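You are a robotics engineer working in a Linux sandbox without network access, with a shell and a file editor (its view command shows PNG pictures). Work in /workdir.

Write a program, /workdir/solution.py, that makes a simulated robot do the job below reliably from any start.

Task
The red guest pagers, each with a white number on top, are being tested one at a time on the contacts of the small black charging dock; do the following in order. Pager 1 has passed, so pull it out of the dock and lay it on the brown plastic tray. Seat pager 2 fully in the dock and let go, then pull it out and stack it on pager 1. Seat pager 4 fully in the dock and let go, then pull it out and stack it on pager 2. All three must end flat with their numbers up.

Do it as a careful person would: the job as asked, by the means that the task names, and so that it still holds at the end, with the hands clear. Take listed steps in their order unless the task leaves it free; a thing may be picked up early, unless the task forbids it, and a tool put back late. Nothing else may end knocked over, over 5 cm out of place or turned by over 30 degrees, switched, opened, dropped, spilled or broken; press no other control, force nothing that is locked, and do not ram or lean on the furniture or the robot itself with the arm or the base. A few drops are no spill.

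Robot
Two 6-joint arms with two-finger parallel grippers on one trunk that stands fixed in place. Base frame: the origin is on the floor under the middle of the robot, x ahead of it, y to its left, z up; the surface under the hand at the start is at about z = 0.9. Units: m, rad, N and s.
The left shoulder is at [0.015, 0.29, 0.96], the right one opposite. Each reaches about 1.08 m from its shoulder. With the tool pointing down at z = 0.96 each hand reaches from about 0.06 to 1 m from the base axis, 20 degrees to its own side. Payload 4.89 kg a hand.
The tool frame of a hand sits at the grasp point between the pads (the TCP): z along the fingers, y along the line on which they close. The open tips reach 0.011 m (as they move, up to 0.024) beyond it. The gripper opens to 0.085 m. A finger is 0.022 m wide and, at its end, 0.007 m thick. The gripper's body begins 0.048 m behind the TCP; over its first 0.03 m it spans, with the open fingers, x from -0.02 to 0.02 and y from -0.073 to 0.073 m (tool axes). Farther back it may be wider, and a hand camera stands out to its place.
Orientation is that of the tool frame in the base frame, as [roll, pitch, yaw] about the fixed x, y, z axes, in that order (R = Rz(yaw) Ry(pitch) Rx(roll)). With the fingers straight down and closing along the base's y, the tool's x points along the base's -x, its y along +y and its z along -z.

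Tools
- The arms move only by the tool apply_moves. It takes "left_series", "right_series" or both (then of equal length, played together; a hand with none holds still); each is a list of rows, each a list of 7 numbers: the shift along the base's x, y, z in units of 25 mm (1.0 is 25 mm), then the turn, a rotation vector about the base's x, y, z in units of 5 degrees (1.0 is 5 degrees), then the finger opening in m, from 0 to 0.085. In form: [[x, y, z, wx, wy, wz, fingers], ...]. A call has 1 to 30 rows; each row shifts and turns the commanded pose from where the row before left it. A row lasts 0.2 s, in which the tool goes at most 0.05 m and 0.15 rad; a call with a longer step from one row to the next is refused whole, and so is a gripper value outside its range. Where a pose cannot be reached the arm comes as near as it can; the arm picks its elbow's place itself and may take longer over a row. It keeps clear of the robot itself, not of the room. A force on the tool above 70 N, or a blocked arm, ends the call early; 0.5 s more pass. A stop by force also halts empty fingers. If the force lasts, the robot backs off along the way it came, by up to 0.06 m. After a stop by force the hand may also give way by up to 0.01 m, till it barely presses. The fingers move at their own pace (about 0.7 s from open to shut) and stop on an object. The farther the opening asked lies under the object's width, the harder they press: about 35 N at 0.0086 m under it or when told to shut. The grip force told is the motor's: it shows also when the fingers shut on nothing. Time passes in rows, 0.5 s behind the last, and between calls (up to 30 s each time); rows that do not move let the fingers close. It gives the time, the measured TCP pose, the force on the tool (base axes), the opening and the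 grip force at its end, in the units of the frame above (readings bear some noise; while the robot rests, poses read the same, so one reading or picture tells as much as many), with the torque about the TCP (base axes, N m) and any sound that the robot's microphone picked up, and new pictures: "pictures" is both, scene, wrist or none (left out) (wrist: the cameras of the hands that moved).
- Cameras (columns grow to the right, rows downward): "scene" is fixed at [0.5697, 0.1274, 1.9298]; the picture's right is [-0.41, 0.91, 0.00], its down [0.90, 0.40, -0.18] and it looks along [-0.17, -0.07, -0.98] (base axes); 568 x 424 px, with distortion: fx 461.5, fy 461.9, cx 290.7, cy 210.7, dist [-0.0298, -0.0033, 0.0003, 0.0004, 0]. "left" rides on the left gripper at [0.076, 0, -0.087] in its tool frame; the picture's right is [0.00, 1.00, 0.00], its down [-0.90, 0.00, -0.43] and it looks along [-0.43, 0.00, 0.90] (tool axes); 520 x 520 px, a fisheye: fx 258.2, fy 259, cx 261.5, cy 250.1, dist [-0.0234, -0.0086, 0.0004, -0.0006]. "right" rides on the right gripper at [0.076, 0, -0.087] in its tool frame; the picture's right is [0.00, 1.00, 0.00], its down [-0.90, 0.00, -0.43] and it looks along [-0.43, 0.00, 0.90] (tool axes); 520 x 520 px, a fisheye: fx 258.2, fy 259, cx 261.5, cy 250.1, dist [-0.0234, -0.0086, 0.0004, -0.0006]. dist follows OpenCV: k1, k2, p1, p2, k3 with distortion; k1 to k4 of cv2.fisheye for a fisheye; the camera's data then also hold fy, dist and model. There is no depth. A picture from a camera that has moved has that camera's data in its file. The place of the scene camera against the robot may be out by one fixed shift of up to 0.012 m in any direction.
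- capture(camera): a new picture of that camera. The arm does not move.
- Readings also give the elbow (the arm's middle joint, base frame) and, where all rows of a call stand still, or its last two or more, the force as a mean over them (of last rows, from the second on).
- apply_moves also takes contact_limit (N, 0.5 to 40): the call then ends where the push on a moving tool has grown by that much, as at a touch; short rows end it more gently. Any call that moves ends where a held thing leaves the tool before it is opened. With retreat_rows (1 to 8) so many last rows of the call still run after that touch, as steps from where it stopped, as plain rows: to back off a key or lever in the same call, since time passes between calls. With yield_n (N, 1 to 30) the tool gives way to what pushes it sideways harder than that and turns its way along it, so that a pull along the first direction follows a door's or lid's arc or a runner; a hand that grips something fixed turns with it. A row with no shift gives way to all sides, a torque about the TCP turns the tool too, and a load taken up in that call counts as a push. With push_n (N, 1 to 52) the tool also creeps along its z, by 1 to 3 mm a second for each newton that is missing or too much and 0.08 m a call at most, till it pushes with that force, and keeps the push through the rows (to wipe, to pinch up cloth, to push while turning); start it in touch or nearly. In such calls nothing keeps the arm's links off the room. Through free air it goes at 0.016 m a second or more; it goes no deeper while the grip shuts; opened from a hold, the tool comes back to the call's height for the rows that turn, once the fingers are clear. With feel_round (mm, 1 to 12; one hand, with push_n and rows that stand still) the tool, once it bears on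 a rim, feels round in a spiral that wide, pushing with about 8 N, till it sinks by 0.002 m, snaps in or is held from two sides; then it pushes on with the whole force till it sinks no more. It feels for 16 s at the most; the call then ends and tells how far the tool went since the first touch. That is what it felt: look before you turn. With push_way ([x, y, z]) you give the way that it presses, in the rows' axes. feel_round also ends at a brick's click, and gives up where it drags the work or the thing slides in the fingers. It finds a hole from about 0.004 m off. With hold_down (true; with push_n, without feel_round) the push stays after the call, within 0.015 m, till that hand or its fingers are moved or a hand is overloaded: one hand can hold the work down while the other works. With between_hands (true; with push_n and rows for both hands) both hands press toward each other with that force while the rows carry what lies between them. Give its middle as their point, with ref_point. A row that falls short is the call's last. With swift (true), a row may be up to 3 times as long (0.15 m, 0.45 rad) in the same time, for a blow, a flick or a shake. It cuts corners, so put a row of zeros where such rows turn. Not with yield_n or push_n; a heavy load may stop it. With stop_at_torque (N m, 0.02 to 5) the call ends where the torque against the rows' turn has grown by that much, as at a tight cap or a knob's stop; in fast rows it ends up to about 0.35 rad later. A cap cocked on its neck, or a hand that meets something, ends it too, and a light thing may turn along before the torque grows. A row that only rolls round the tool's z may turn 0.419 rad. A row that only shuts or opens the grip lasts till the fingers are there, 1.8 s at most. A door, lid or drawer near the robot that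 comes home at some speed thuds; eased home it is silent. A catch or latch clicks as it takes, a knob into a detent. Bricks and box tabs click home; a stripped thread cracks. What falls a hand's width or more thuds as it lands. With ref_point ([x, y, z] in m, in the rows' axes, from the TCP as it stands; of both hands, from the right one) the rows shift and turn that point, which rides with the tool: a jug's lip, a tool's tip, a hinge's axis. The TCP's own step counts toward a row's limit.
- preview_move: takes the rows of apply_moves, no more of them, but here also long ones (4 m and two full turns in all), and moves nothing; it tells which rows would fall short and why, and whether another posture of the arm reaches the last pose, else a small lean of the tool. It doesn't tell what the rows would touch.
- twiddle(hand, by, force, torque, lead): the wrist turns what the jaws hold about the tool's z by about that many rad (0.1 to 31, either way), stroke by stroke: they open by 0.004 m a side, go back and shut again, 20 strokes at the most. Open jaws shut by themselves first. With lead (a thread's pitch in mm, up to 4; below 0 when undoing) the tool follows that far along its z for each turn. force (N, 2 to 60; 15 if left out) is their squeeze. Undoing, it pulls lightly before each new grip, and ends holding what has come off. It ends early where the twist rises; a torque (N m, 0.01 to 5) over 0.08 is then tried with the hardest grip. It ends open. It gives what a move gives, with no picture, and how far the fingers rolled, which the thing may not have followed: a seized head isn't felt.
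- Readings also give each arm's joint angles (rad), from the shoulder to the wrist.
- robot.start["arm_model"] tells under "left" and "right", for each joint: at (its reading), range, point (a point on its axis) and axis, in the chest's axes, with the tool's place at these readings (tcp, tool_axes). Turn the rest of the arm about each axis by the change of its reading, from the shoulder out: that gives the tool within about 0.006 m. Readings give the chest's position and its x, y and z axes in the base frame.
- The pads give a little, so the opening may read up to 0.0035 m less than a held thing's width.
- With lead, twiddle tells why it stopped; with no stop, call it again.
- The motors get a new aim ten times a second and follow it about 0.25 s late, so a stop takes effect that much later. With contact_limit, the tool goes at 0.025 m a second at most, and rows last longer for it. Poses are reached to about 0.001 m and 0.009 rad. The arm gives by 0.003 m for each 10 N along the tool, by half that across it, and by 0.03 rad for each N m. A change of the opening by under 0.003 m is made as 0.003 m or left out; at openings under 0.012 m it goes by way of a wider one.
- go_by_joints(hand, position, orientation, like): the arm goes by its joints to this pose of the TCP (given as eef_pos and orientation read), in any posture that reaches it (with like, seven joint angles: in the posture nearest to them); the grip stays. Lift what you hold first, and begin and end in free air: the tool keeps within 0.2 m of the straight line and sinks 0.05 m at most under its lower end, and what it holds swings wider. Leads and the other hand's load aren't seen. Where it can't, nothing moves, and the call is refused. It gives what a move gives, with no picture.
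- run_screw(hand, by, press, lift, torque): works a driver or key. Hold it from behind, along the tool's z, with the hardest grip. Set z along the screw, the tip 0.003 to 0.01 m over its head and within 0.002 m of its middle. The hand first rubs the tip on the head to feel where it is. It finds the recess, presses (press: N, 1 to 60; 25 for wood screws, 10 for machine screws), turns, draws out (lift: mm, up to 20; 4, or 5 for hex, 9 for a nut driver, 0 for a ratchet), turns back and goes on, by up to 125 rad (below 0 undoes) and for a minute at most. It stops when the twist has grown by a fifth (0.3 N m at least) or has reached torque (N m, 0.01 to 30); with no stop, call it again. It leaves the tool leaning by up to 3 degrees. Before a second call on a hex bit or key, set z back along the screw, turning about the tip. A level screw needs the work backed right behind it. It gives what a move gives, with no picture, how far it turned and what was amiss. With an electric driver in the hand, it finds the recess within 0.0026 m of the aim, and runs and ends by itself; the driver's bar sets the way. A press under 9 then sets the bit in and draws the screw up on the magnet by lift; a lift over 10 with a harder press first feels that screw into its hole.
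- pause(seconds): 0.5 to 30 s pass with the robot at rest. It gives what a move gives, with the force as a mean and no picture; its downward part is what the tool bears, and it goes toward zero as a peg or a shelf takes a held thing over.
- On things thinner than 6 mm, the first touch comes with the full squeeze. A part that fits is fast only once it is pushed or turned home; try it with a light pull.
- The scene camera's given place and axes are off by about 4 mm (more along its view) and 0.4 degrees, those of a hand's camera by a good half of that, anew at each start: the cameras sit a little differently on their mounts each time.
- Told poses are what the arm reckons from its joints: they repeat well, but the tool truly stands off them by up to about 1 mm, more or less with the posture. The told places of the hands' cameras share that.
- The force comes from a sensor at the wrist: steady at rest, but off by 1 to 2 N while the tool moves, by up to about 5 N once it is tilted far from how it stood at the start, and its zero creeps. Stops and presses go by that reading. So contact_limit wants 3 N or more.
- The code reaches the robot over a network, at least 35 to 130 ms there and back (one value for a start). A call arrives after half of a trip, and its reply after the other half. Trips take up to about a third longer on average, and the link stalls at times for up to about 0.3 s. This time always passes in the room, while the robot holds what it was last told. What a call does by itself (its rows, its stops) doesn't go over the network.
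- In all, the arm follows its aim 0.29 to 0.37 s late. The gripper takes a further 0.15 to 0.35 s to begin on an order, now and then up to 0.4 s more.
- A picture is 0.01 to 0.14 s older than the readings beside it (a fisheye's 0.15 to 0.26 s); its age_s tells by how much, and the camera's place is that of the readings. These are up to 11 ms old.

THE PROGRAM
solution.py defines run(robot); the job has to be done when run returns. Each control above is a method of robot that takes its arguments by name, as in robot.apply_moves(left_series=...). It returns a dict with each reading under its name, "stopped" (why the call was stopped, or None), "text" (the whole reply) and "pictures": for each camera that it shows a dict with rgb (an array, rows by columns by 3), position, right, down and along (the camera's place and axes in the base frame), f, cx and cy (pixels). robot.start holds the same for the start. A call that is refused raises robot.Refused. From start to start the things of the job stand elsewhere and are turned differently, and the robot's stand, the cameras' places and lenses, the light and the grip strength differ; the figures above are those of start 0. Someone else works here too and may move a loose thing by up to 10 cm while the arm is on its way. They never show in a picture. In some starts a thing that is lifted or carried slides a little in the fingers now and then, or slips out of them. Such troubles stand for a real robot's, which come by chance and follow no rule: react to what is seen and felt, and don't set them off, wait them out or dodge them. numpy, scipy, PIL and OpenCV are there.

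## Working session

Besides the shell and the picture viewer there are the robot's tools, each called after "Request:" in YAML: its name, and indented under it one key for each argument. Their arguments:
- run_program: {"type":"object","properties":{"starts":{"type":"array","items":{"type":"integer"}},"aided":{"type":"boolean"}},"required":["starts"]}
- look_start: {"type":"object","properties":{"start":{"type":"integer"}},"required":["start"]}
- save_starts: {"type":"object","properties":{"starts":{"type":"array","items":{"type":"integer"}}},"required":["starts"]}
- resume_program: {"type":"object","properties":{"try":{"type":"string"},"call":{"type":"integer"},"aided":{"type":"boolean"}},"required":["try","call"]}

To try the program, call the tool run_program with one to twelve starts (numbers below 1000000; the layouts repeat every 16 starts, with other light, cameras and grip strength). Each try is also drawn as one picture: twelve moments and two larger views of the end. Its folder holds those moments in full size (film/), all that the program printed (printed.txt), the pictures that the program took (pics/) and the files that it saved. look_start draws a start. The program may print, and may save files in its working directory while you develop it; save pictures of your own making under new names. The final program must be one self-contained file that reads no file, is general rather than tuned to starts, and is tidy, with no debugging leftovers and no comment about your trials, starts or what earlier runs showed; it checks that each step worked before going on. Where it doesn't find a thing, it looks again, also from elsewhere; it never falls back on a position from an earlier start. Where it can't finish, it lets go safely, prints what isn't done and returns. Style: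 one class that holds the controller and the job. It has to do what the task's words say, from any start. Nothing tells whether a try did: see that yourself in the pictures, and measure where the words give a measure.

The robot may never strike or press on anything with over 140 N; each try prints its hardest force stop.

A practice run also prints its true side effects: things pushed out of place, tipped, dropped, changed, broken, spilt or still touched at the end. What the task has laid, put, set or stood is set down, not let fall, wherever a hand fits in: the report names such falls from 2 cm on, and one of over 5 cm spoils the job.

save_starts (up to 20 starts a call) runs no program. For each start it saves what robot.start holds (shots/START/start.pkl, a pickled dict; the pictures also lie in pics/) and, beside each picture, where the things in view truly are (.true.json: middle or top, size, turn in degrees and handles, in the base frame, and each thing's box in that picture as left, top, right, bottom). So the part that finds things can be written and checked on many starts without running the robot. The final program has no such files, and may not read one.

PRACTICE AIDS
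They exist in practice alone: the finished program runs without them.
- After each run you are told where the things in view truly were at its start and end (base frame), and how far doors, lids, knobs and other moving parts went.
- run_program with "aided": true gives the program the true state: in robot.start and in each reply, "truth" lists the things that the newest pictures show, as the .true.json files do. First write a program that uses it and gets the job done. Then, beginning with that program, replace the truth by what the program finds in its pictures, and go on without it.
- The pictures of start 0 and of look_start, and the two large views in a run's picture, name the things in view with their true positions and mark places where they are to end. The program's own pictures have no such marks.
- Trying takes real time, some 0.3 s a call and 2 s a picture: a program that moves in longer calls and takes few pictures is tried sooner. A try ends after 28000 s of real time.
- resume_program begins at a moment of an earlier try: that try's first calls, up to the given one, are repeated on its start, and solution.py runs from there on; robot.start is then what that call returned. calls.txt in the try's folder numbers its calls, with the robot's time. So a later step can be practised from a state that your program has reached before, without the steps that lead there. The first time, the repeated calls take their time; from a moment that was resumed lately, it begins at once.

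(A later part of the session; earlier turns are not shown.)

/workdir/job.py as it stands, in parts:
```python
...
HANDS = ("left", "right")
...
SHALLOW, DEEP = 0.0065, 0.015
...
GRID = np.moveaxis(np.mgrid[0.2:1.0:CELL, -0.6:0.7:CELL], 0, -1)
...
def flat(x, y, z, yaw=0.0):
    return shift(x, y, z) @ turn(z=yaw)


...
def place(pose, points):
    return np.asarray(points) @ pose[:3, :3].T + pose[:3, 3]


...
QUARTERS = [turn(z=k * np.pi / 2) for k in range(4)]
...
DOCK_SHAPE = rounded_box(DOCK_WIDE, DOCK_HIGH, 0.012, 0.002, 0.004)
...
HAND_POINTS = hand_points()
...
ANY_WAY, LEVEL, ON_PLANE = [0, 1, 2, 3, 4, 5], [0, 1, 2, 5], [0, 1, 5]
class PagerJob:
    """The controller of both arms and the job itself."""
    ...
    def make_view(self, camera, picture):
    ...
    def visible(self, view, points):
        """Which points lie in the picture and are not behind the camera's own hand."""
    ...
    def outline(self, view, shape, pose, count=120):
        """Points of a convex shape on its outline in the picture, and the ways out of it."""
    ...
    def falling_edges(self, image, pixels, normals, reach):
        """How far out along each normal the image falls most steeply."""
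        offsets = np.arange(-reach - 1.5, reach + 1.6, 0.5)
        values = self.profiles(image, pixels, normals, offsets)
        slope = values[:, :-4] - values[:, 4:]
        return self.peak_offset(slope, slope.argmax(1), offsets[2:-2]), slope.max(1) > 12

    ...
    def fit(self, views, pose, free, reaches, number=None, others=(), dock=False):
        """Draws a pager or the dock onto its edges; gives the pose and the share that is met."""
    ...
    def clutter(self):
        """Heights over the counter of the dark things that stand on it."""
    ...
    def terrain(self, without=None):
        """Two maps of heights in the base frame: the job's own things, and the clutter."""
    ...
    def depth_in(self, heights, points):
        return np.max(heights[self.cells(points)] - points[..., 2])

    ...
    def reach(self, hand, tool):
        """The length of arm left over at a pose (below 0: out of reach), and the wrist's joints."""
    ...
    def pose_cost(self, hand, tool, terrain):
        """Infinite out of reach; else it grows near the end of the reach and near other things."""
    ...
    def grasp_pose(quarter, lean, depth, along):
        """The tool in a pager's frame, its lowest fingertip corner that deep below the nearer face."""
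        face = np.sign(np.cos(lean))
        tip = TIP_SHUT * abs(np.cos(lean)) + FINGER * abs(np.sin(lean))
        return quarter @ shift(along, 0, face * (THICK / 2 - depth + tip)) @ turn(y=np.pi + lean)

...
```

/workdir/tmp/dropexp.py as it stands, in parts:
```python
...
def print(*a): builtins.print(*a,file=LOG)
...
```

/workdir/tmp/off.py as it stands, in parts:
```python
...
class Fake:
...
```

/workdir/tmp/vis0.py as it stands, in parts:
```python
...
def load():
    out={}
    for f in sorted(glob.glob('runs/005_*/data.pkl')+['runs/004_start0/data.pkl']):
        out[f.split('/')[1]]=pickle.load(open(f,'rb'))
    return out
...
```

Request:
run_program:
  starts: [1]
  aided: true

```text
start 1: the program ran to its end; ended at 657 s after 484 calls; force stops 0; side effects: none; picture: runs/008_start1/film.png
truly, at the start (base frame, m): guest pager middle [0.768, -0.04, 0.921], turned 90.0 degrees; order tray top [0.419, 0.248, 0.903], turned 60.0 degrees; guest pager middle [0.511, -0.091, 0.912], turned -63.0 degrees; pager dock top [0.768, -0.04, 0.91], turned -90.0 degrees; guest pager middle [0.603, -0.203, 0.912], turned 121.0 degrees; checker switch middle [0.761, 0.24, 1.025], turned to -26.0 degrees (shut -26.0, open 26.0); guest pager middle [0.62, 0.12, 0.912], turned 90.0 degrees; reader seven key middle [0.528, -0.303, 0.936], slid to -0.0 (shut 0.0, open 0.004); reader clear key middle [0.502, -0.303, 0.936], slid to -0.0 (shut 0.0, open 0.004); reader four key middle [0.554, -0.303, 0.936], slid to -0.0 (shut 0.0, open 0.004); reader one key middle [0.58, -0.303, 0.936], slid to -0.0 (shut 0.0, open 0.004); reader eight key middle [0.528, -0.33, 0.936], slid to -0.0 (shut 0.0, open 0.004); reader zero key middle [0.502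, -0.33, 0.936], slid to -0.0 (shut 0.0, open 0.004); order tray middle [0.419, 0.248, 0.907], turned 60.0 degrees; reader five key middle [0.554, -0.33, 0.936], slid to -0.0 (shut 0.0, open 0.004); reader two key middle [0.58, -0.33, 0.936], slid to -0.0 (shut 0.0, open 0.004)
truly, at the end (base frame, m): guest pager middle [0.415, 0.246, 0.916], turned 60.0 degrees; order tray top [0.419, 0.248, 0.903], turned 60.0 degrees; guest pager middle [0.621, -0.029, 0.912], turned -90.0 degrees; pager dock top [0.768, -0.04, 0.91], turned -90.0 degrees; guest pager middle [0.603, -0.203, 0.912], turned 121.0 degrees; bain marie heat dial middle [0.514, 0.53, 0.95], turned to 270.0 degrees (shut 270.0, open 0.0); paper napkin middle [0.398, 0.548, 0.9], its own corners [[0.498, 0.5, 0.9], [0.498, 0.5, 0.901], [0.298, 0.5, 0.9], [0.298, 0.5, 0.9]], 51% lying open; juice key middle [0.612, -0.588, 1.024], slid to -0.0 (shut 0.0, open 0.004); soda key middle [0.612, -0.63, 1.024], slid to -0.0 (shut 0.0, open 0.004); pan lid middle [0.687, 0.567, 1.13], turned -90.0 degrees; clear key middle [0.612, -0.672, 1.024], slid to -0.0 (shut 0.0, open 0.004); cash key middle [0.612, -0.714, 1.024], slid to -0.0 (shut 0.0, open 0.004)
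truly, parts that move: checker switch turns from -26 (shut) to 26 (open) degrees: -26 at the start, -26 to -26 on the way, -26 at the end; reader seven key slides from 0 (shut) to 4 (open) mm: -0 at the start, -0 to -0 on the way, -0 at the end; reader clear key slides from 0 (shut) to 4 (open) mm: -0 at the start, -0 to -0 on the way, -0 at the end; reader four key slides from 0 (shut) to 4 (open) mm: -0 at the start, -0 to -0 on the way, -0 at the end; reader one key slides from 0 (shut) to 4 (open) mm: -0 at the start, -0 to -0 on the way, -0 at the end; reader eight key slides from 0 (shut) to 4 (open) mm: -0 at the start, -0 to -0 on the way, -0 at the end; reader zero key slides from 0 (shut) to 4 (open) mm: -0 at the start, -0 to -0 on the way, -0 at the end; reader five key slides from 0 (shut) to 4 (open) mm: -0 at the start, -0 to -0 on the way, -0 at the end
Done: lay pager 1 on the tray.
Stopped, because pager 2 doesn't go into the dock. Not done: seat pager 2 in the dock; stack pager 2 on pager 1; seat pager 4 in the dock; stack pager 4 on pager 2.
time 656.6 calls 484 pics 113
```

```bash
cd /workdir; grep -v '^ *#[0-9]* t=.*lim=None.*0.[01] *$' runs/008_start1/log.txt | sed 's/capture right .*/capture/' | cut -c1-210 | head -150
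```

```text
> first_look
  > park left
  > park right
  #3 capture scene [([0.768, -0.04, 0.921], 90.0, 0), ([0.511, -0.091, 0.912], -63.0, 0), ([0.603, -0.203, 0.912], 121.0, 0)]
  #6 capture
  < find_tray True P(0.4200 0.2450 0.9040 y60.0 t0.0) (0.2s)
  < scan [{pose=P(0.6196 0.1167 0.9120 y90.6 t0.0) share=1.000 number=5 match=0.793 dark=0.083}, {pose=P(0.5092 -0.0939 0.9120 y-63.7 t0.0) share=1.000 number=2 match=0.894 dark=0.000}, {pose=P(0.6009 -0.2064 0
< first_look None P(0.7666 -0.0435 0.9125 y0.7 t0.0){5: 'P(0.6196 0.1167 0.9120 y90.6 t0.0)', 4: 'P(0.6009 -0.2064 0.9120 y120.7 t0.0)', 2: 'P(0.5092 -0.0939 0.9120 y-63.7 t0.0)', 1: 'P(0.7666 -0.0435 0.9210 y0
> measure_dock
  > travel T(0.7266 -0.0435 0.9850 y0 l0)
  < travel True  (0.0s)
  #8 capture
  < lamp_lit False  (0.0s)
< measure_dock None P(0.7861 -0.0413 0.9125 y-0.0 t0.0) sight {'left': 0.0, 'right': np.float64(-0.0014725166550335065), 'scene': 0.0} lamp False (0.1s)
> stack [1]
  < in_place False  (0.0s)
  > fetch 1 fn
    < plan {cost=18.784 hand=right grasp=T(0.0000 0.0000 0.0224 y0 l5)}  (0.1s)
    > find 1
      > examine P(0.7666 -0.0435 0.9210 y0.7 t0.0) 1
        > travel T(0.7266 -0.0440 0.9860 y1 l0)
          #9 t=19.3 right rows=3 lim=None -> [0.7258, -0.0442, 0.9853] F [-0.2, 0.5, 0.6] o 0.0851 0.2  
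        < travel True  (0.0s)
        #10 capture
        < recognise {pose=P(0.7665 -0.0409 0.9236 y90.2 t0.0) number=1 share=0.742 score=1.644} ERR [-1.5 -0.9  2.6] yaw 0.2 (0.2s)
      < examine True  (0.3s)
    < plan {cost=19.378 hand=right grasp=T(0.0000 0.0000 0.0224 y-90 l5)}  (0.1s)
    > take 1 T(0.0000 0.0000 0.0224 y-90 l5)
      > travel T(0.7637 -0.0409 0.9778 y0 l5)
      < travel True  (0.0s)
      #12 capture
      < recognise {pose=P(0.7662 -0.0411 0.9233 y90.0 t0.0) number=1 share=0.750 score=1.750} ERR [-1.8 -1.1  2.3] yaw 0.0 (0.1s)
      #13 t=23.7 right rows=7 lim=5 -> [0.7651, -0.0416, 0.9448] F [-0.2, 0.2, -0.3] o 0.0851 0.1  
      #14 t=25.5 right rows=2 lim=None -> [0.7652, -0.0417, 0.9449] F [0.0, -0.1, 0.3] o 0.072 23.0  
      #15 capture
      < check_grasp True pager in tool [1.379, -0.531, 20.703] at P(0.7657 -0.0422 0.9242 y89.9 t0.1) (0.0s)
      #16 t=27.4 right rows=5 lim=None -> [0.7651, -0.0416, 0.9714] F [-0.2, -0.1, -1.5] o 0.072 23.9  
    < take True  (0.2s)
  < fetch True  (0.6s)
  > lay_on_tray 1
    > halt_before
      > travel T(0.4978 0.2007 0.9697 y-30 l5)
        #17 t=32.8 right rows=22 lim=None -> [0.497, 0.2002, 0.969] F [-0.6, 0.1, -1.9] o 0.072 23.2  
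      < travel True  (0.0s)
    < halt_before True  (0.1s)
    #18 capture left [([0.499, 0.199, 0.945], 60.0, 1), ([0.511, -0.091, 0.912], -63.0, 0), ([0.603, -0.203, 0.912], 121.0, 0), ([0.62, 0.12, 0.912], 90.0, 0)]
    #19 capture
    #20 capture scene [([0.499, 0.199, 0.945], 60.0, 1), ([0.511, -0.091, 0.912], -63.0, 0), ([0.603, -0.203, 0.912], 121.0, 0), ([0.62, 0.12, 0.912], 90.0, 0)]
    < find_tray True P(0.4150 0.2450 0.9040 y60.0 t0.0) (0.2s)
    > put P(0.4150 0.2450 0.9160 y60.0 t0.0) 0.033
      > travel T(0.4149 0.2457 0.9697 y-30 l5)
        #21 t=35.5 right rows=7 lim=None -> [0.4139, 0.2458, 0.9687] F [-0.6, -0.3, -0.1] o 0.072 24.1  
      < travel True  (0.0s)
      #22 capture
      < check_grasp True pager in tool [-0.429, -0.401, 21.305] at P(0.4156 0.2444 0.9475 y60.1 t0.2) (0.0s)
      #23 t=37.1 right rows=3 lim=None -> [0.4123, 0.2465, 0.9673] F [0.0, 0.1, -0.1] o 0.072 24.3  
      #24 t=39.6 right rows=10 lim=5 -> [0.4127, 0.2466, 0.9396] F [-0.9, 0.6, 0.4] o 0.072 23.4 STOP stopped in row 10 (right hand): the force on the tool changed by as much as was asked; the commanded pose no
    < put True  (0.1s)
    #27 capture left [([0.415, 0.246, 0.916], 60.0, 0), ([0.511, -0.091, 0.912], -63.0, 0), ([0.603, -0.203, 0.912], 121.0, 0), ([0.62, 0.12, 0.912], 90.0, 0)]
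    #28 capture
    #29 capture scene [([0.415, 0.246, 0.916], 60.0, 0), ([0.511, -0.091, 0.912], -63.0, 0), ([0.603, -0.203, 0.912], 121.0, 0), ([0.62, 0.12, 0.912], 90.0, 0)]
    < find_tray True P(0.4200 0.2500 0.9040 y60.0 t0.0) (0.2s)
  < lay_on_tray True  (0.8s)
  > find 1
    > examine P(0.4150 0.2450 0.9160 y60.0 t0.0) 1
      > travel T(0.4540 0.2225 0.9810 y-30 l0)
      < travel True  (0.0s)
      #31 capture
      < recognise {pose=P(0.4140 0.2452 0.9160 y59.8 t0.0) number=1 share=0.958 score=1.958} ERR [-1.  -0.8  0. ] yaw -0.2 (0.1s)
    < examine True  (0.2s)
  < in_place True  (0.0s)
> seat 2
  > fetch 2 fn
    < plan {cost=14.387 hand=right grasp=T(0.0000 0.0000 0.0232 y90 l10)}  (0.1s)
    > find 2
      > examine P(0.5092 -0.0939 0.9120 y-63.7 t0.0) 2
        > travel T(0.5495 -0.0740 0.9770 y26 l0)
        < travel True  (0.0s)
        #33 capture
        < recognise {pose=P(0.5103 -0.0923 0.9120 y-63.3 t0.0) number=2 share=1.000 score=2.000} ERR [-0.7 -1.3  0. ] yaw -0.3 (0.1s)
      < examine True  (0.2s)
    < plan {cost=14.394 hand=right grasp=T(0.0000 0.0000 0.0232 y90 l10)}  (0.1s)
    > take 2 T(0.0000 0.0000 0.0232 y90 l10)
      > travel T(0.5053 -0.0948 0.9667 y27 l10)
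      < travel True  (0.0s)
      #35 capture
      < recognise {pose=P(0.5107 -0.0921 0.9120 y-63.3 t0.0) number=2 share=1.000 score=2.000} ERR [-0.3 -1.1  0. ] yaw -0.3 (0.1s)
      #36 t=53.0 right rows=7 lim=5 -> [0.5108, -0.0918, 0.9353] F [-1.2, 0.2, 0.2] o 0.0851 0.0  
      #37 t=54.8 right rows=2 lim=None -> [0.5108, -0.0918, 0.9355] F [-1.3, 0.1, 0.6] o 0.072 23.1  
      #38 capture
      < check_grasp True pager in tool [4.806, -0.562, 21.792] at P(0.5102 -0.0928 0.9132 y-63.4 t0.2) (0.0s)
      #39 t=56.9 right rows=6 lim=None -> [0.5107, -0.0916, 0.9723] F [-0.4, 0.4, -1.2] o 0.072 23.2  
    < take True  (0.2s)
  < fetch True  (0.5s)
  > put P(0.7861 -0.0413 0.9210 y-90.0 t0.0) 0.028
    > travel T(0.7870 -0.0407 0.9713 y-0 l10)
      #40 t=60.7 right rows=15 lim=None -> [0.7874, -0.0392, 0.9708] F [-1.6, 0.0, -0.6] o 0.072 22.8  
    < travel True  (0.0s)
    #41 capture
    < check_grasp True pager in tool [6.286, -0.162, 19.969] at P(0.7847 -0.0394 0.9500 y-90.0 t0.2) (0.0s)
    #42 t=62.3 right rows=3 lim=None -> [0.7893, -0.04, 0.9676] F [-1.4, 0.1, -1.0] o 0.072 23.1  
    #43 t=63.7 right rows=9 lim=5 -> [0.79, -0.0401, 0.9619] F [-0.7, -0.1, 1.7] o 0.072 23.4 STOP stopped in row 4 (right hand): the force on the tool changed by as much as was asked; the commanded pose now li
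    #44 t=65.1 right rows=8 lim=9 -> [0.7896, -0.0401, 0.9614] F [-0.5, 0.8, 1.6] o 0.072 22.7 STOP stopped in row 4 (right hand): the force on the tool changed by as much as was asked; the commanded pose now l
    #45 t=66.5 right rows=3 lim=None -> [0.7886, -0.0409, 0.9695] F [-1.1, 0.5, -1.3] o 0.072 23.0  
    > travel T(0.7888 -0.0411 0.9698 y-0 l10)
      #46 t=67.8 right rows=3 lim=None -> [0.7886, -0.0409, 0.9695] F [-0.9, 0.4, -1.7] o 0.072 23.2  
    < travel True  (0.0s)
    #47 capture
    < check_grasp True pager in tool [5.751, -0.456, 19.798] at P(0.7863 -0.0412 0.9490 y-89.9 t0.3) (0.0s)
    #48 t=69.3 right rows=3 lim=None -> [0.7885, -0.0409, 0.9672] F [-1.5, 0.1, -1.4] o 0.072 22.6  
    #49 t=70.8 right rows=9 lim=5 -> [0.789, -0.0405, 0.9616] F [-1.4, -0.2, 1.5] o 0.072 23.3 STOP stopped in row 4 (right hand): the force on the tool changed by as much as was asked; the commanded pose now l
    #50 t=72.2 right rows=8 lim=9 -> [0.7882, -0.0404, 0.9606] F [-0.5, 0.9, 1.0] o 0.072 23.1 STOP stopped in row 4 (right hand): the force on the tool changed by as much as was asked; the commanded pose now l
    #51 t=73.5 right rows=3 lim=None -> [0.7881, -0.0408, 0.9698] F [-0.6, 0.2, -1.2] o 0.072 23.1  
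    > travel T(0.7883 -0.0408 0.9695 y-0 l10)
      #52 t=74.9 right rows=3 lim=None -> [0.7881, -0.0408, 0.9698] F [-0.6, 0.1, -1.0] o 0.072 23.8  
    < travel True  (0.0s)
    #53 capture
    < check_grasp True pager in tool [5.468, -0.205, 20.064] at P(0.7862 -0.0410 0.9491 y-90.0 t0.0) (0.0s)
    #54 t=76.5 right rows=3 lim=None -> [0.7873, -0.0413, 0.9679] F [-0.8, 0.4, -1.4] o 0.072 23.6  
    #55 t=78.0 right rows=9 lim=5 -> [0.7879, -0.0415, 0.9608] F [-0.4, 0.3, 0.3] o 0.072 23.5 STOP stopped in row 5 (right hand): the force on the tool changed by as much as was asked; the commanded pose now l
    #56 t=79.3 right rows=7 lim=9 -> [0.7876, -0.0414, 0.9604] F [-0.8, 0.0, -0.7] o 0.072 23.0 STOP stopped in row 4 (right hand): the force on the tool changed by as much as was asked; the commanded pose now 
    #57 t=80.7 right rows=3 lim=None -> [0.7883, -0.0405, 0.9693] F [-0.6, -0.1, -1.3] o 0.072 23.1  
  < put False  (0.3s)
  > put_aside
    > put P(0.6200 -0.0300 0.9120 y-90.0 t0.0) 0.012
      > travel T(0.6219 -0.0298 0.9447 y-0 l10)
        #58 t=83.7 right rows=11 lim=None -> [0.6219, -0.03, 0.9451] F [-0.2, 0.3, -1.2] o 0.072 23.0  
      < travel True  (0.0s)
      #59 capture
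      < check_grasp True pager in tool [4.64, -0.361, 21.487] at P(0.6210 -0.0304 0.9231 y-90.0 t0.0) (0.0s)
      #60 t=85.2 right rows=3 lim=None -> [0.621, -0.0297, 0.944] F [-1.0, -0.3, -0.6] o 0.072 23.6  
      #61 t=86.7 right rows=5 lim=5 -> [0.6207, -0.0296, 0.9367] F [-0.5, 0.1, -0.2] o 0.072 23.3 STOP stopped in row 4 (right hand): the force on the tool changed by as much as was asked; the commanded pose no
    < put True  (0.1s)
  > fetch 2 fn
    < plan {cost=13.929 hand=right grasp=T(0.0000 0.0000 0.0232 y90 l10)}  (0.1s)
    > find 2
      > examine P(0.6200 -0.0300 0.9120 y-90.0 t0.0) 2
        > travel T(0.6650 -0.0300 0.9770 y-0 l0)
        < travel True  (0.0s)
        #65 capture
        < recognise {pose=P(0.6207 -0.0303 0.9120 y-90.0 t0.0) number=2 share=1.000 score=1.992} ERR [-0.3 -1.3  0. ] yaw -0.0 (0.1s)
      < examine True  (0.2s)
    < plan {cost=13.929 hand=right grasp=T(0.0000 0.0000 0.0232 y90 l10)}  (0.1s)
    > take 2 T(0.0000 0.0000 0.0232 y90 l10)
      > travel T(0.6151 -0.0303 0.9667 y-0 l10)
      < travel True  (0.0s)
      #67 capture
      < recognise {pose=P(0.6207 -0.0302 0.9120 y-90.1 t0.0) number=2 share=0.933 score=1.933} ERR [-0.3 -1.2  0. ] yaw -0.1 (0.1s)
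      #68 t=95.9 right rows=7 lim=5 -> [0.621, -0.0302, 0.9358] F [-0.5, 0.3, -0.1] o 0.0851 0.2  
      #69 t=97.7 right rows=2 lim=None -> [0.621, -0.0303, 0.9361] F [-0.9, 0.1, 0.7] o 0.072 23.5  
```

```bash
cd /workdir && ls -la --time-style=full-iso runs/008_start1/pics | sed -n '4p;$p'; cat >> tmp/off.py <<'EOF'
def loadpic(run,call,cam):
    p=json.load(open(f'{run}/pics/{call:03d}_{cam}.json')); p['rgb']=cv2.imread(f'{run}/pics/{call:03d}_{cam}.png')[...,::-1].copy(); return p
def loadrun(run):
    run=run if '/' in run else 'runs/'+run
    m=pickle.load(open(f'{run}/meta.pkl','rb')); s=dict(m['start']); s['pictures']={c:loadpic(run,0,c) for c in ('left','right','scene')}
    j=PagerJob(Fake(s)); j.gain=m['gain']; j.views_of_voxel=m['seen']; j.views_through_voxel=m['through']; j.counter=np.ones(GRID.shape[:2],bool)
    M={d['call']:d for d in m['views']}
    def view(call,state=True):
        d=M[call]
        if state: j.sight=dict(d['sight']); j.pagers=dict(d['pagers']); j.dock=d['dock']; j.tray=d['tray']; j.hand=d['hand']; j.held=d['held']; j.grasp=d['grasp']
        v=j.make_view(d['cam'],loadpic(run,call,d['cam'])); v.tool=d['tool']; v.holding=d['holding']; return v
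    return j,M,view
def draw(j,v,items,scale=2,crop=None):
    im=cv2.resize(np.uint8(np.clip(v.rgb,0,255))[...,::-1],None,fx=scale,fy=scale,interpolation=cv2.INTER_CUBIC).copy()
    for shape,pose,col in items:
        for p in j.outline(v,shape,pose)[1]: cv2.circle(im,tuple(np.int32((p+.5)*scale-.5)),1,col,-1)
    return im
EOF
cat > tmp/t1.py <<'EOF'
from off import *
j,M,view=loadrun('008_start1')
v=view(8)
d=flat(.768,-.04,.9125)
a=draw(j,v,[(DOCK_SHAPE,d,(0,255,0)),(DOCK_SHAPE,flat(.7861,-.0413,.9125),(0,0,255))],scale=1.5)
view(41)
c=j.clutter(); im=cv2.applyColorMap(np.uint8(c/0.15*255),cv2.COLORMAP_JET); im=cv2.resize(im,None,fx=3,fy=3,interpolation=0)
out=np.zeros((780,780+im.shape[1],3),np.uint8); out[:,:780]=a; out[:im.shape[0],780:]=im
cv2.imwrite('tmp/m.png',out)
EOF
cd /workdir && PYTHONPATH=tmp python tmp/t1.py
```

```text
-rw-r--r-- 1 agent agent    272 1970-01-01 00:00:00.000000000 +0000 000_left.json
-rw-r--r-- 1 agent agent 337433 1970-01-01 00:00:00.000000000 +0000 526_right.pngTraceback (most recent call last):
  File "/workdir/tmp/t1.py", line 1, in <module>
    from off import *
  File "/workdir/tmp/off.py", line 2, in <module>
    import pickle, json, glob, time, numpy as np, cv2
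ModuleNotFoundError: No module named 'cv2'
```

View /workdir/tmp/m.png

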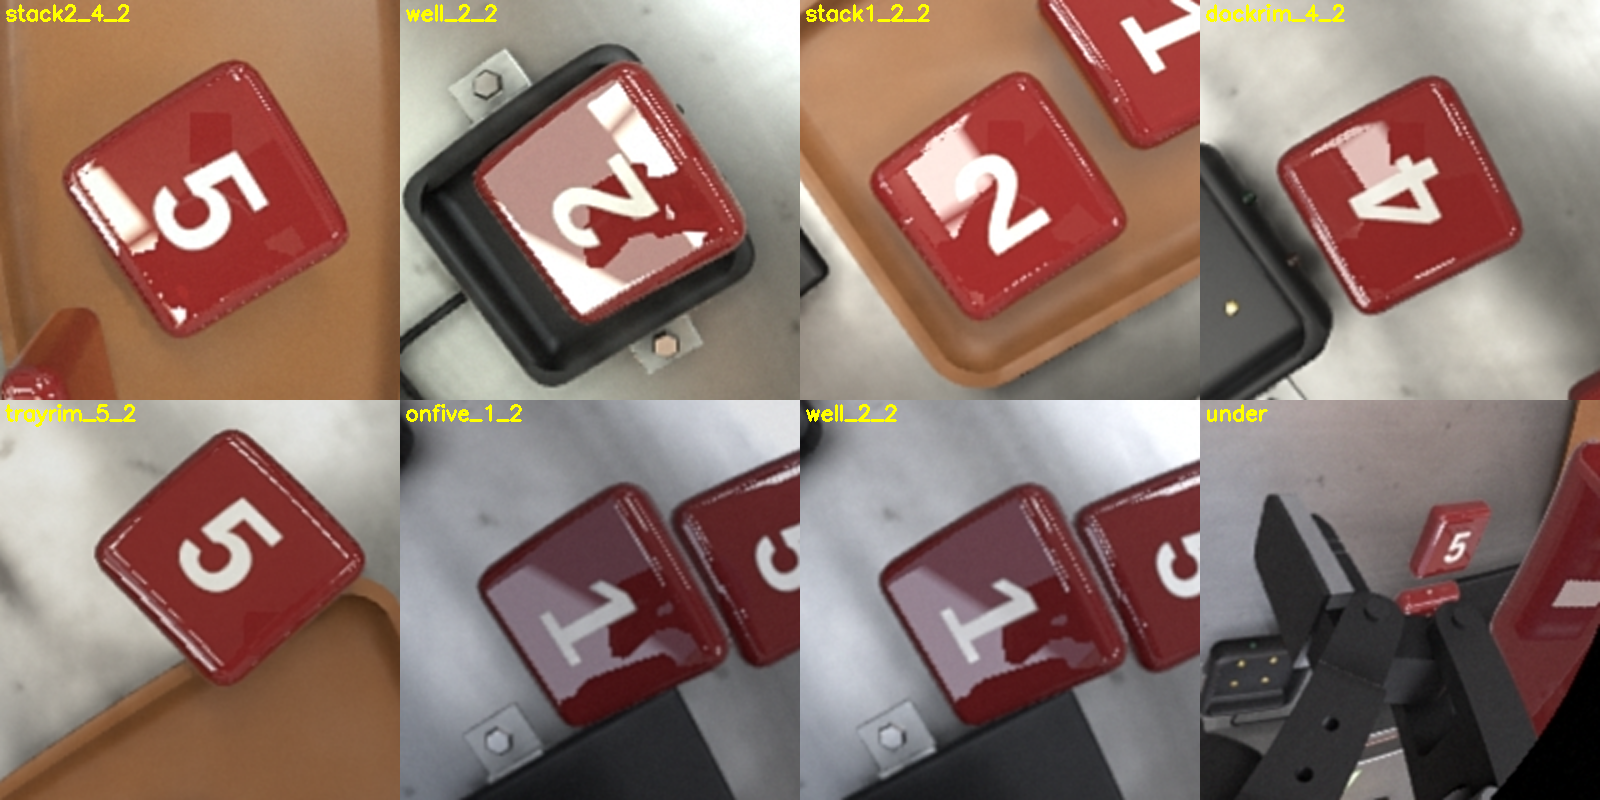

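```bash
cd /workdir && python tmp/t1.py
```

```text
Traceback (most recent call last):
  File "/workdir/tmp/t1.py", line 3, in <module>
    v=view(8)
  File "/workdir/tmp/off.py", line 33, in view
    v=j.make_view(d['cam'],loadpic(run,call,d['cam'])); v.tool=d['tool']; v.holding=d['holding']; return v
                           ~~~~~~~^^^^^^^^^^^^^^^^^^^
  File "/workdir/tmp/off.py", line 24, in loadpic
    p=json.load(open(f'{run}/pics/{call:03d}_{cam}.json')); p['rgb']=cv2.imread(f'{run}/pics/{call:03d}_{cam}.png')[...,::-1].copy(); return p
                ~~~~^^^^^^^^^^^^^^^^^^^^^^^^^^^^^^^^^^^^^
FileNotFoundError: [Errno 2] No such file or directory: 'runs/008_start1/pics/008_right.json'
```

View /workdir/tmp/m.png

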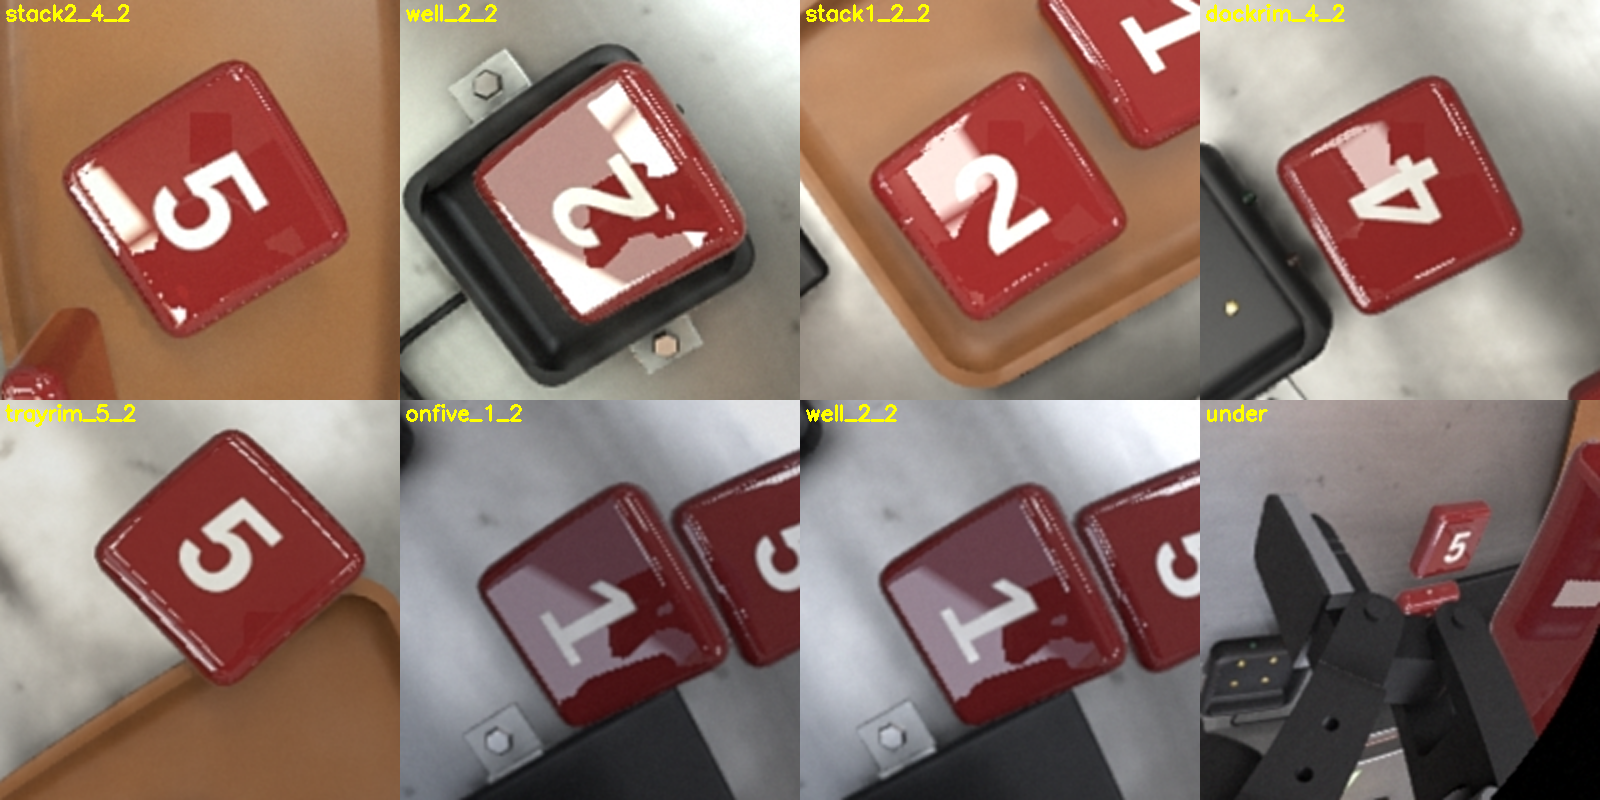

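```bash
cd /workdir && ls runs/008_start1/pics | grep png | head -20 | tr '\n' ' '; head -14 runs/008_start1/calls.txt; tail -2 runs/008_start1/calls.txt
```

```text
000_left.png 000_right.png 000_scene.png 004_scene.png 007_right.png 010_right.png 012_right.png 014_right.png 018_right.png 022_left.png 023_right.png 024_scene.png 026_right.png 032_left.png 033_right.png 034_scene.png 036_right.png 039_right.png 041_right.png 045_right.png 1 4.0 s apply_moves
2 7.3 s apply_moves
3 7.4 s capture
4 10.7 s apply_moves
5 12.0 s apply_moves
6 12.1 s capture
7 17.7 s apply_moves
8 17.8 s capture
9 19.3 s apply_moves
10 19.4 s capture
11 21.3 s apply_moves
12 21.4 s capture
13 23.7 s apply_moves
14 25.5 s apply_moves
483 653.2 s apply_moves
484 656.6 s apply_moves
```

```bash
cd /workdir && python - <<'EOF'
s=open('tmp/off.py').read()
s=s.replace("    M={d['call']:d for d in m['views']}\n","    M={d['call']:d for d in m['views']}\n    ids=[int(f.split('/')[-1].split('_')[0]) for f in glob.glob(f'{run}/pics/*.png')]; ids=sorted(i for i in ids if i)\n    for d,i in zip(m['views'],ids): d['id']=i\n")
s=s.replace("loadpic(run,call,d['cam'])); v.tool","loadpic(run,d['id'],d['cam'])); v.tool")
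open('tmp/off.py','w').write(s)
EOF
python tmp/t1.py
```

```text
(no output)
```

View /workdir/tmp/m.png

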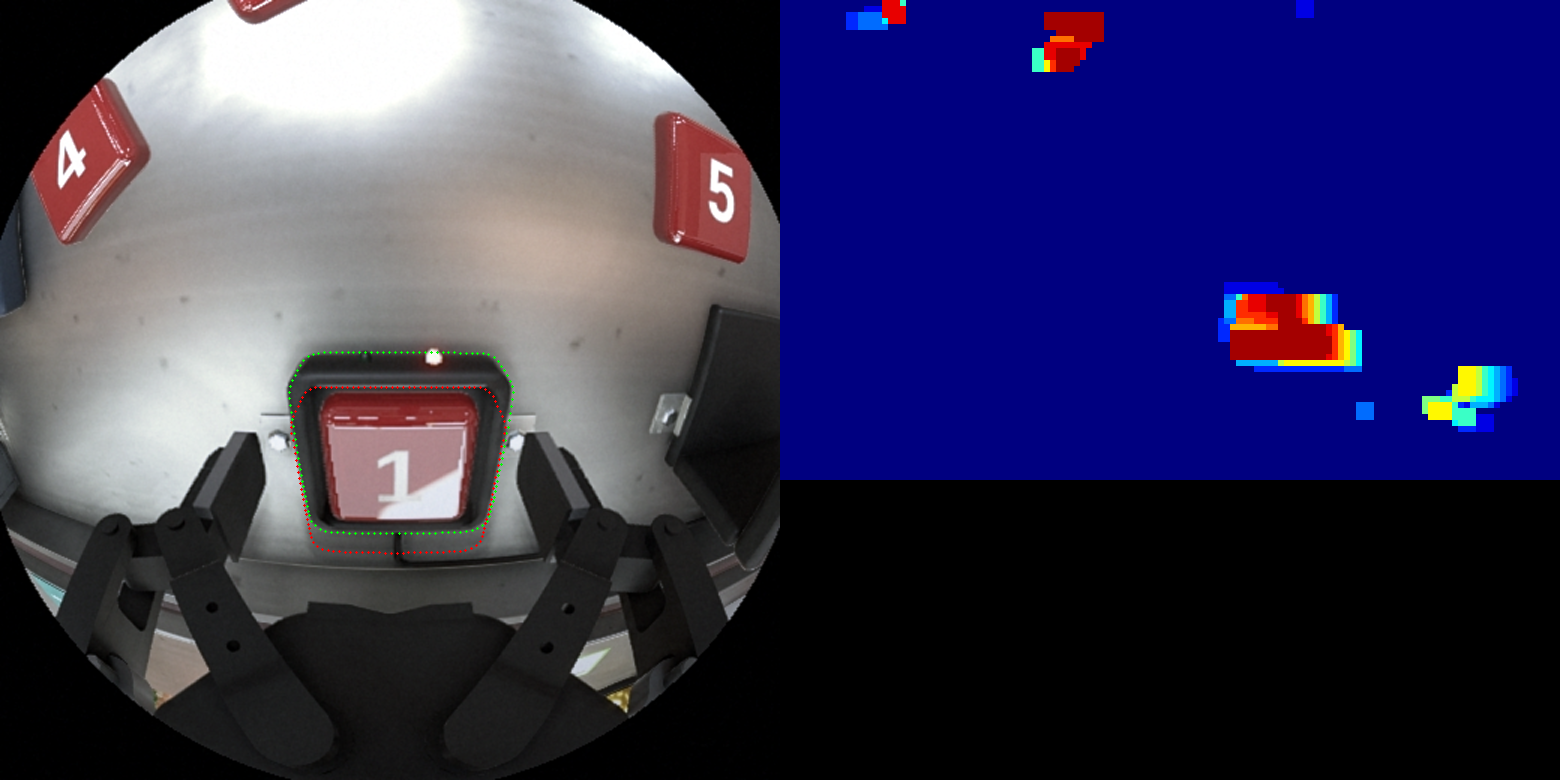

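```bash
cd /workdir && cat > tmp/t1.py <<'EOF'
from off import *
j,M,view=loadrun('008_start1')
v=view(8)
p=j.dock
for r in (.02,.012,.006):
    pts,pix,nor=j.outline(v,DOCK_SHAPE,p); span=np.clip(r*v.focal[0]/np.linalg.norm(p[:3,3]-v.eye),2,45)
    gap,found=j.falling_edges(-v.rgb[...,1],pix,nor,span)
    if r==.02: print([(tuple(np.int32(a)),int(g),int(f),int(s)) for a,g,f,s in zip(pix.tolist(),gap,found,j.visible(v,pts))][::5].__str__().replace('np.int32',''))
    p,s=j.fit([v],p,ON_PLANE,(r,),dock=True); print(p[:3,3],s)
view(33)
T=j.terrain(2); pg=j.pagers[2]
for lean in (0,5,10):
    g=j.grasp_pose(QUARTERS[1],np.radians(lean),SHALLOW,0)
    for name,tool in (('pager',pg@g),('dock',flat(.768,-.04,.921,-np.pi/2)@g)):
        pts=place(tool,HAND_POINTS); print(lean,name,j.pose_cost('right',tool,T),j.reach('right',tool)[0],[j.depth_in(h,pts) for h in T], j.reach('right',tool)[1])
EOF
python tmp/t1.py
```

```text
[(((336), (258)), 3, 1, 1), (((333), (282)), 2, 1, 1), (((330), (303)), 2, 1, 1), (((327), (322)), 1, 1, 1), (((323), (338)), 0, 1, 1), (((312), (352)), 0, 1, 1), (((291), (353)), 23, 1, 1), (((271), (354)), 23, 1, 1), (((250), (354)), 23, 1, 1), (((230), (354)), 0, 1, 1), (((210), (351)), -6, 1, 1), (((200), (337)), -2, 1, 1), (((197), (320)), -2, 1, 1), (((193), (300)), -3, 1, 1), (((189), (279)), -3, 1, 1), (((187), (256)), -4, 1, 1), (((196), (239)), -3, 1, 1), (((214), (233)), -24, 1, 1), (((233), (233)), -24, 1, 1), (((253), (233)), -24, 1, 1), (((273), (232)), -25, 1, 1), (((293), (232)), -8, 1, 1), (((312), (232)), -25, 1, 1), (((329), (241)), 0, 1, 1)]
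[ 0.78444108 -0.04116466  0.9125    ] 0.39166666666666666
[ 0.78572387 -0.04147028  0.9125    ] 0.6
[ 0.78588367 -0.04130281  0.9125    ] 0.7096774193548387
0 pager 0 0.23673772449657426 [np.float64(-0.01749999999999996), np.float64(-0.01749999999999996)] [[ 0.50917194 -0.09387705  1.17550018]
 [ 0.55938221 -0.21808847  1.17550018]]
0 dock inf -0.006544957252670458 [np.float64(-0.0015000000000000568), np.float64(-0.026499999999999968)] [[ 0.768      -0.04        1.18450018]
 [ 0.81077957 -0.16696242  1.18450018]]
5 pager 0 0.21681630707766897 [np.float64(-0.01749999999999996), np.float64(-0.01749999999999996)] [[ 0.52808336 -0.08453797  1.17547712]
 [ 0.57864162 -0.20860815  1.17547803]]
5 dock inf -0.02474078310391581 [np.float64(-0.0015000000000001679), np.float64(-0.02650000000000008)] [[ 0.78909171 -0.04        1.18447712]
 [ 0.83081623 -0.16731305  1.18447799]]
10 pager 0 0.19765012662972736 [np.float64(-0.01750000000000007), np.float64(-0.01750000000000007)] [[ 0.54685085 -0.07526997  1.17349071]
 [ 0.59772906 -0.19920929  1.17349251]]
10 dock inf -0.04241811423367614 [np.float64(-0.0015000000000001679), np.float64(-0.02650000000000008)] [[ 0.81002289 -0.04        1.18249071]
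 [ 0.8507468  -0.16763664  1.18249243]]
```

```bash
cd /workdir && cat > tmp/t1.py <<'EOF'
from off import *
np.set_printoptions(precision=4,suppress=True)
j,M,view=loadrun('008_start1')
for h in HANDS:
    m=j.robot.start['arm_model'][h]
    for k in m: print(h,k,np.array(m[k]).round(4).tolist())
    print(j.arms[h])
EOF
python tmp/t1.py
```

```text
left at [0.134, 0.1381, 0.0, 1.4362, 1.5743, 1.5699, 0.1344]
left range [[-2.9671, 2.9671], [-1.6581, 1.9548], [0.0, 0.0], [0.0349, 2.8623], [-1.1519, 4.7648], [-2.9671, 2.9671], [-3.0543, 3.0543]]
left point [[0.06, 0.42, 0.0], [0.0416, 0.2832, 0.0], [0.0416, 0.2832, 0.0], [0.117, 0.4052, 0.421], [0.5055, 0.3529, 0.4196], [0.4885, 0.227, 0.4196], [0.5876, 0.2136, 0.3196]]
left axis [[0.0, 0.0, -1.0], [0.1336, 0.991, 0.0], [0.0, 0.0, 0.0], [0.1336, 0.991, 0.0], [-0.1336, -0.991, 0.0], [0.991, -0.1336, -0.0001], [0.0002, 0.0008, 1.0]]Traceback (most recent call last):
  File "/workdir/tmp/t1.py", line 6, in <module>
    for k in m: print(h,k,np.array(m[k]).round(4).tolist())
                          ~~~~~~~~~~~~~~~~~~~~^^^
numpy._core._exceptions._UFuncOutputCastingError: Cannot cast ufunc 'multiply' output from dtype('float64') to dtype('bool') with casting rule 'same_kind'
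```

```bash
cd /workdir && cat > tmp/t1.py <<'EOF'
from off import *
np.set_printoptions(precision=4,suppress=True)
j,M,view=loadrun('008_start1')
for h in HANDS:
    m=j.robot.start['arm_model'][h]
    for k in m:
        if h=='right' or k not in('at','range','point','axis'): print(h,k,m[k])
    print(j.arms[h])
EOF
python tmp/t1.py
```

```text
left slides [False, False, False, False, False, False, False]
left tcp [0.5876, 0.2134, 0.1775]
left tool_axes [[-1.0, -0.0003, 0.0002], [-0.0003, 1.0, -0.0008], [-0.0002, -0.0008, -1.0]]
namespace(base=array([0.06  , 0.42  , 0.9598]), length=np.float64(0.8170129729408835), offset=np.float64(0.13401539999999998), link=np.float64(2.6759999999962508e-05), hand=np.float64(0.24209105999999997))
right at [0.16633, 0.00349, 0.0, 1.42541, 1.4289, 1.57202, 0.16598]
right range [[-2.96706, 2.96706], [-1.65806, 1.95477], [0.0, 0.0], [0.03491, 2.86234], [-1.15192, 4.76475], [-2.96706, 2.96706], [-3.05433, 3.05433]]
right point [[0.06, -0.42, 0.0], [0.0372, -0.2839, 0.0], [0.0372, -0.2839, 0.0], [0.0603, -0.4128, 0.425], [0.443, -0.3486, 0.4804], [0.422, -0.2234, 0.4804], [0.5207, -0.2069, 0.3804]]
right axis [[0.0, 0.0, 1.0], [-0.1655, 0.9862, 0.0], [0.0, 0.0, 0.0], [-0.1655, 0.9862, 0.0], [0.1655, -0.9862, 0.0], [-0.9862, -0.1655, 0.0001], [0.0002, -0.0012, -1.0]]
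right slides [False, False, False, False, False, False, False]
right tcp [0.5207, -0.2071, 0.2384]
right tool_axes [[-1.0, -0.0003, -0.0002], [-0.0003, 1.0, -0.0012], [0.0002, -0.0012, -1.0]]
namespace(base=array([ 0.06  , -0.42  ,  0.9598]), length=np.float64(0.8169768362333126), offset=np.float64(0.13397592), link=np.float64(1.0399999999986809e-05), hand=np.float64(0.24200017999999998))
```

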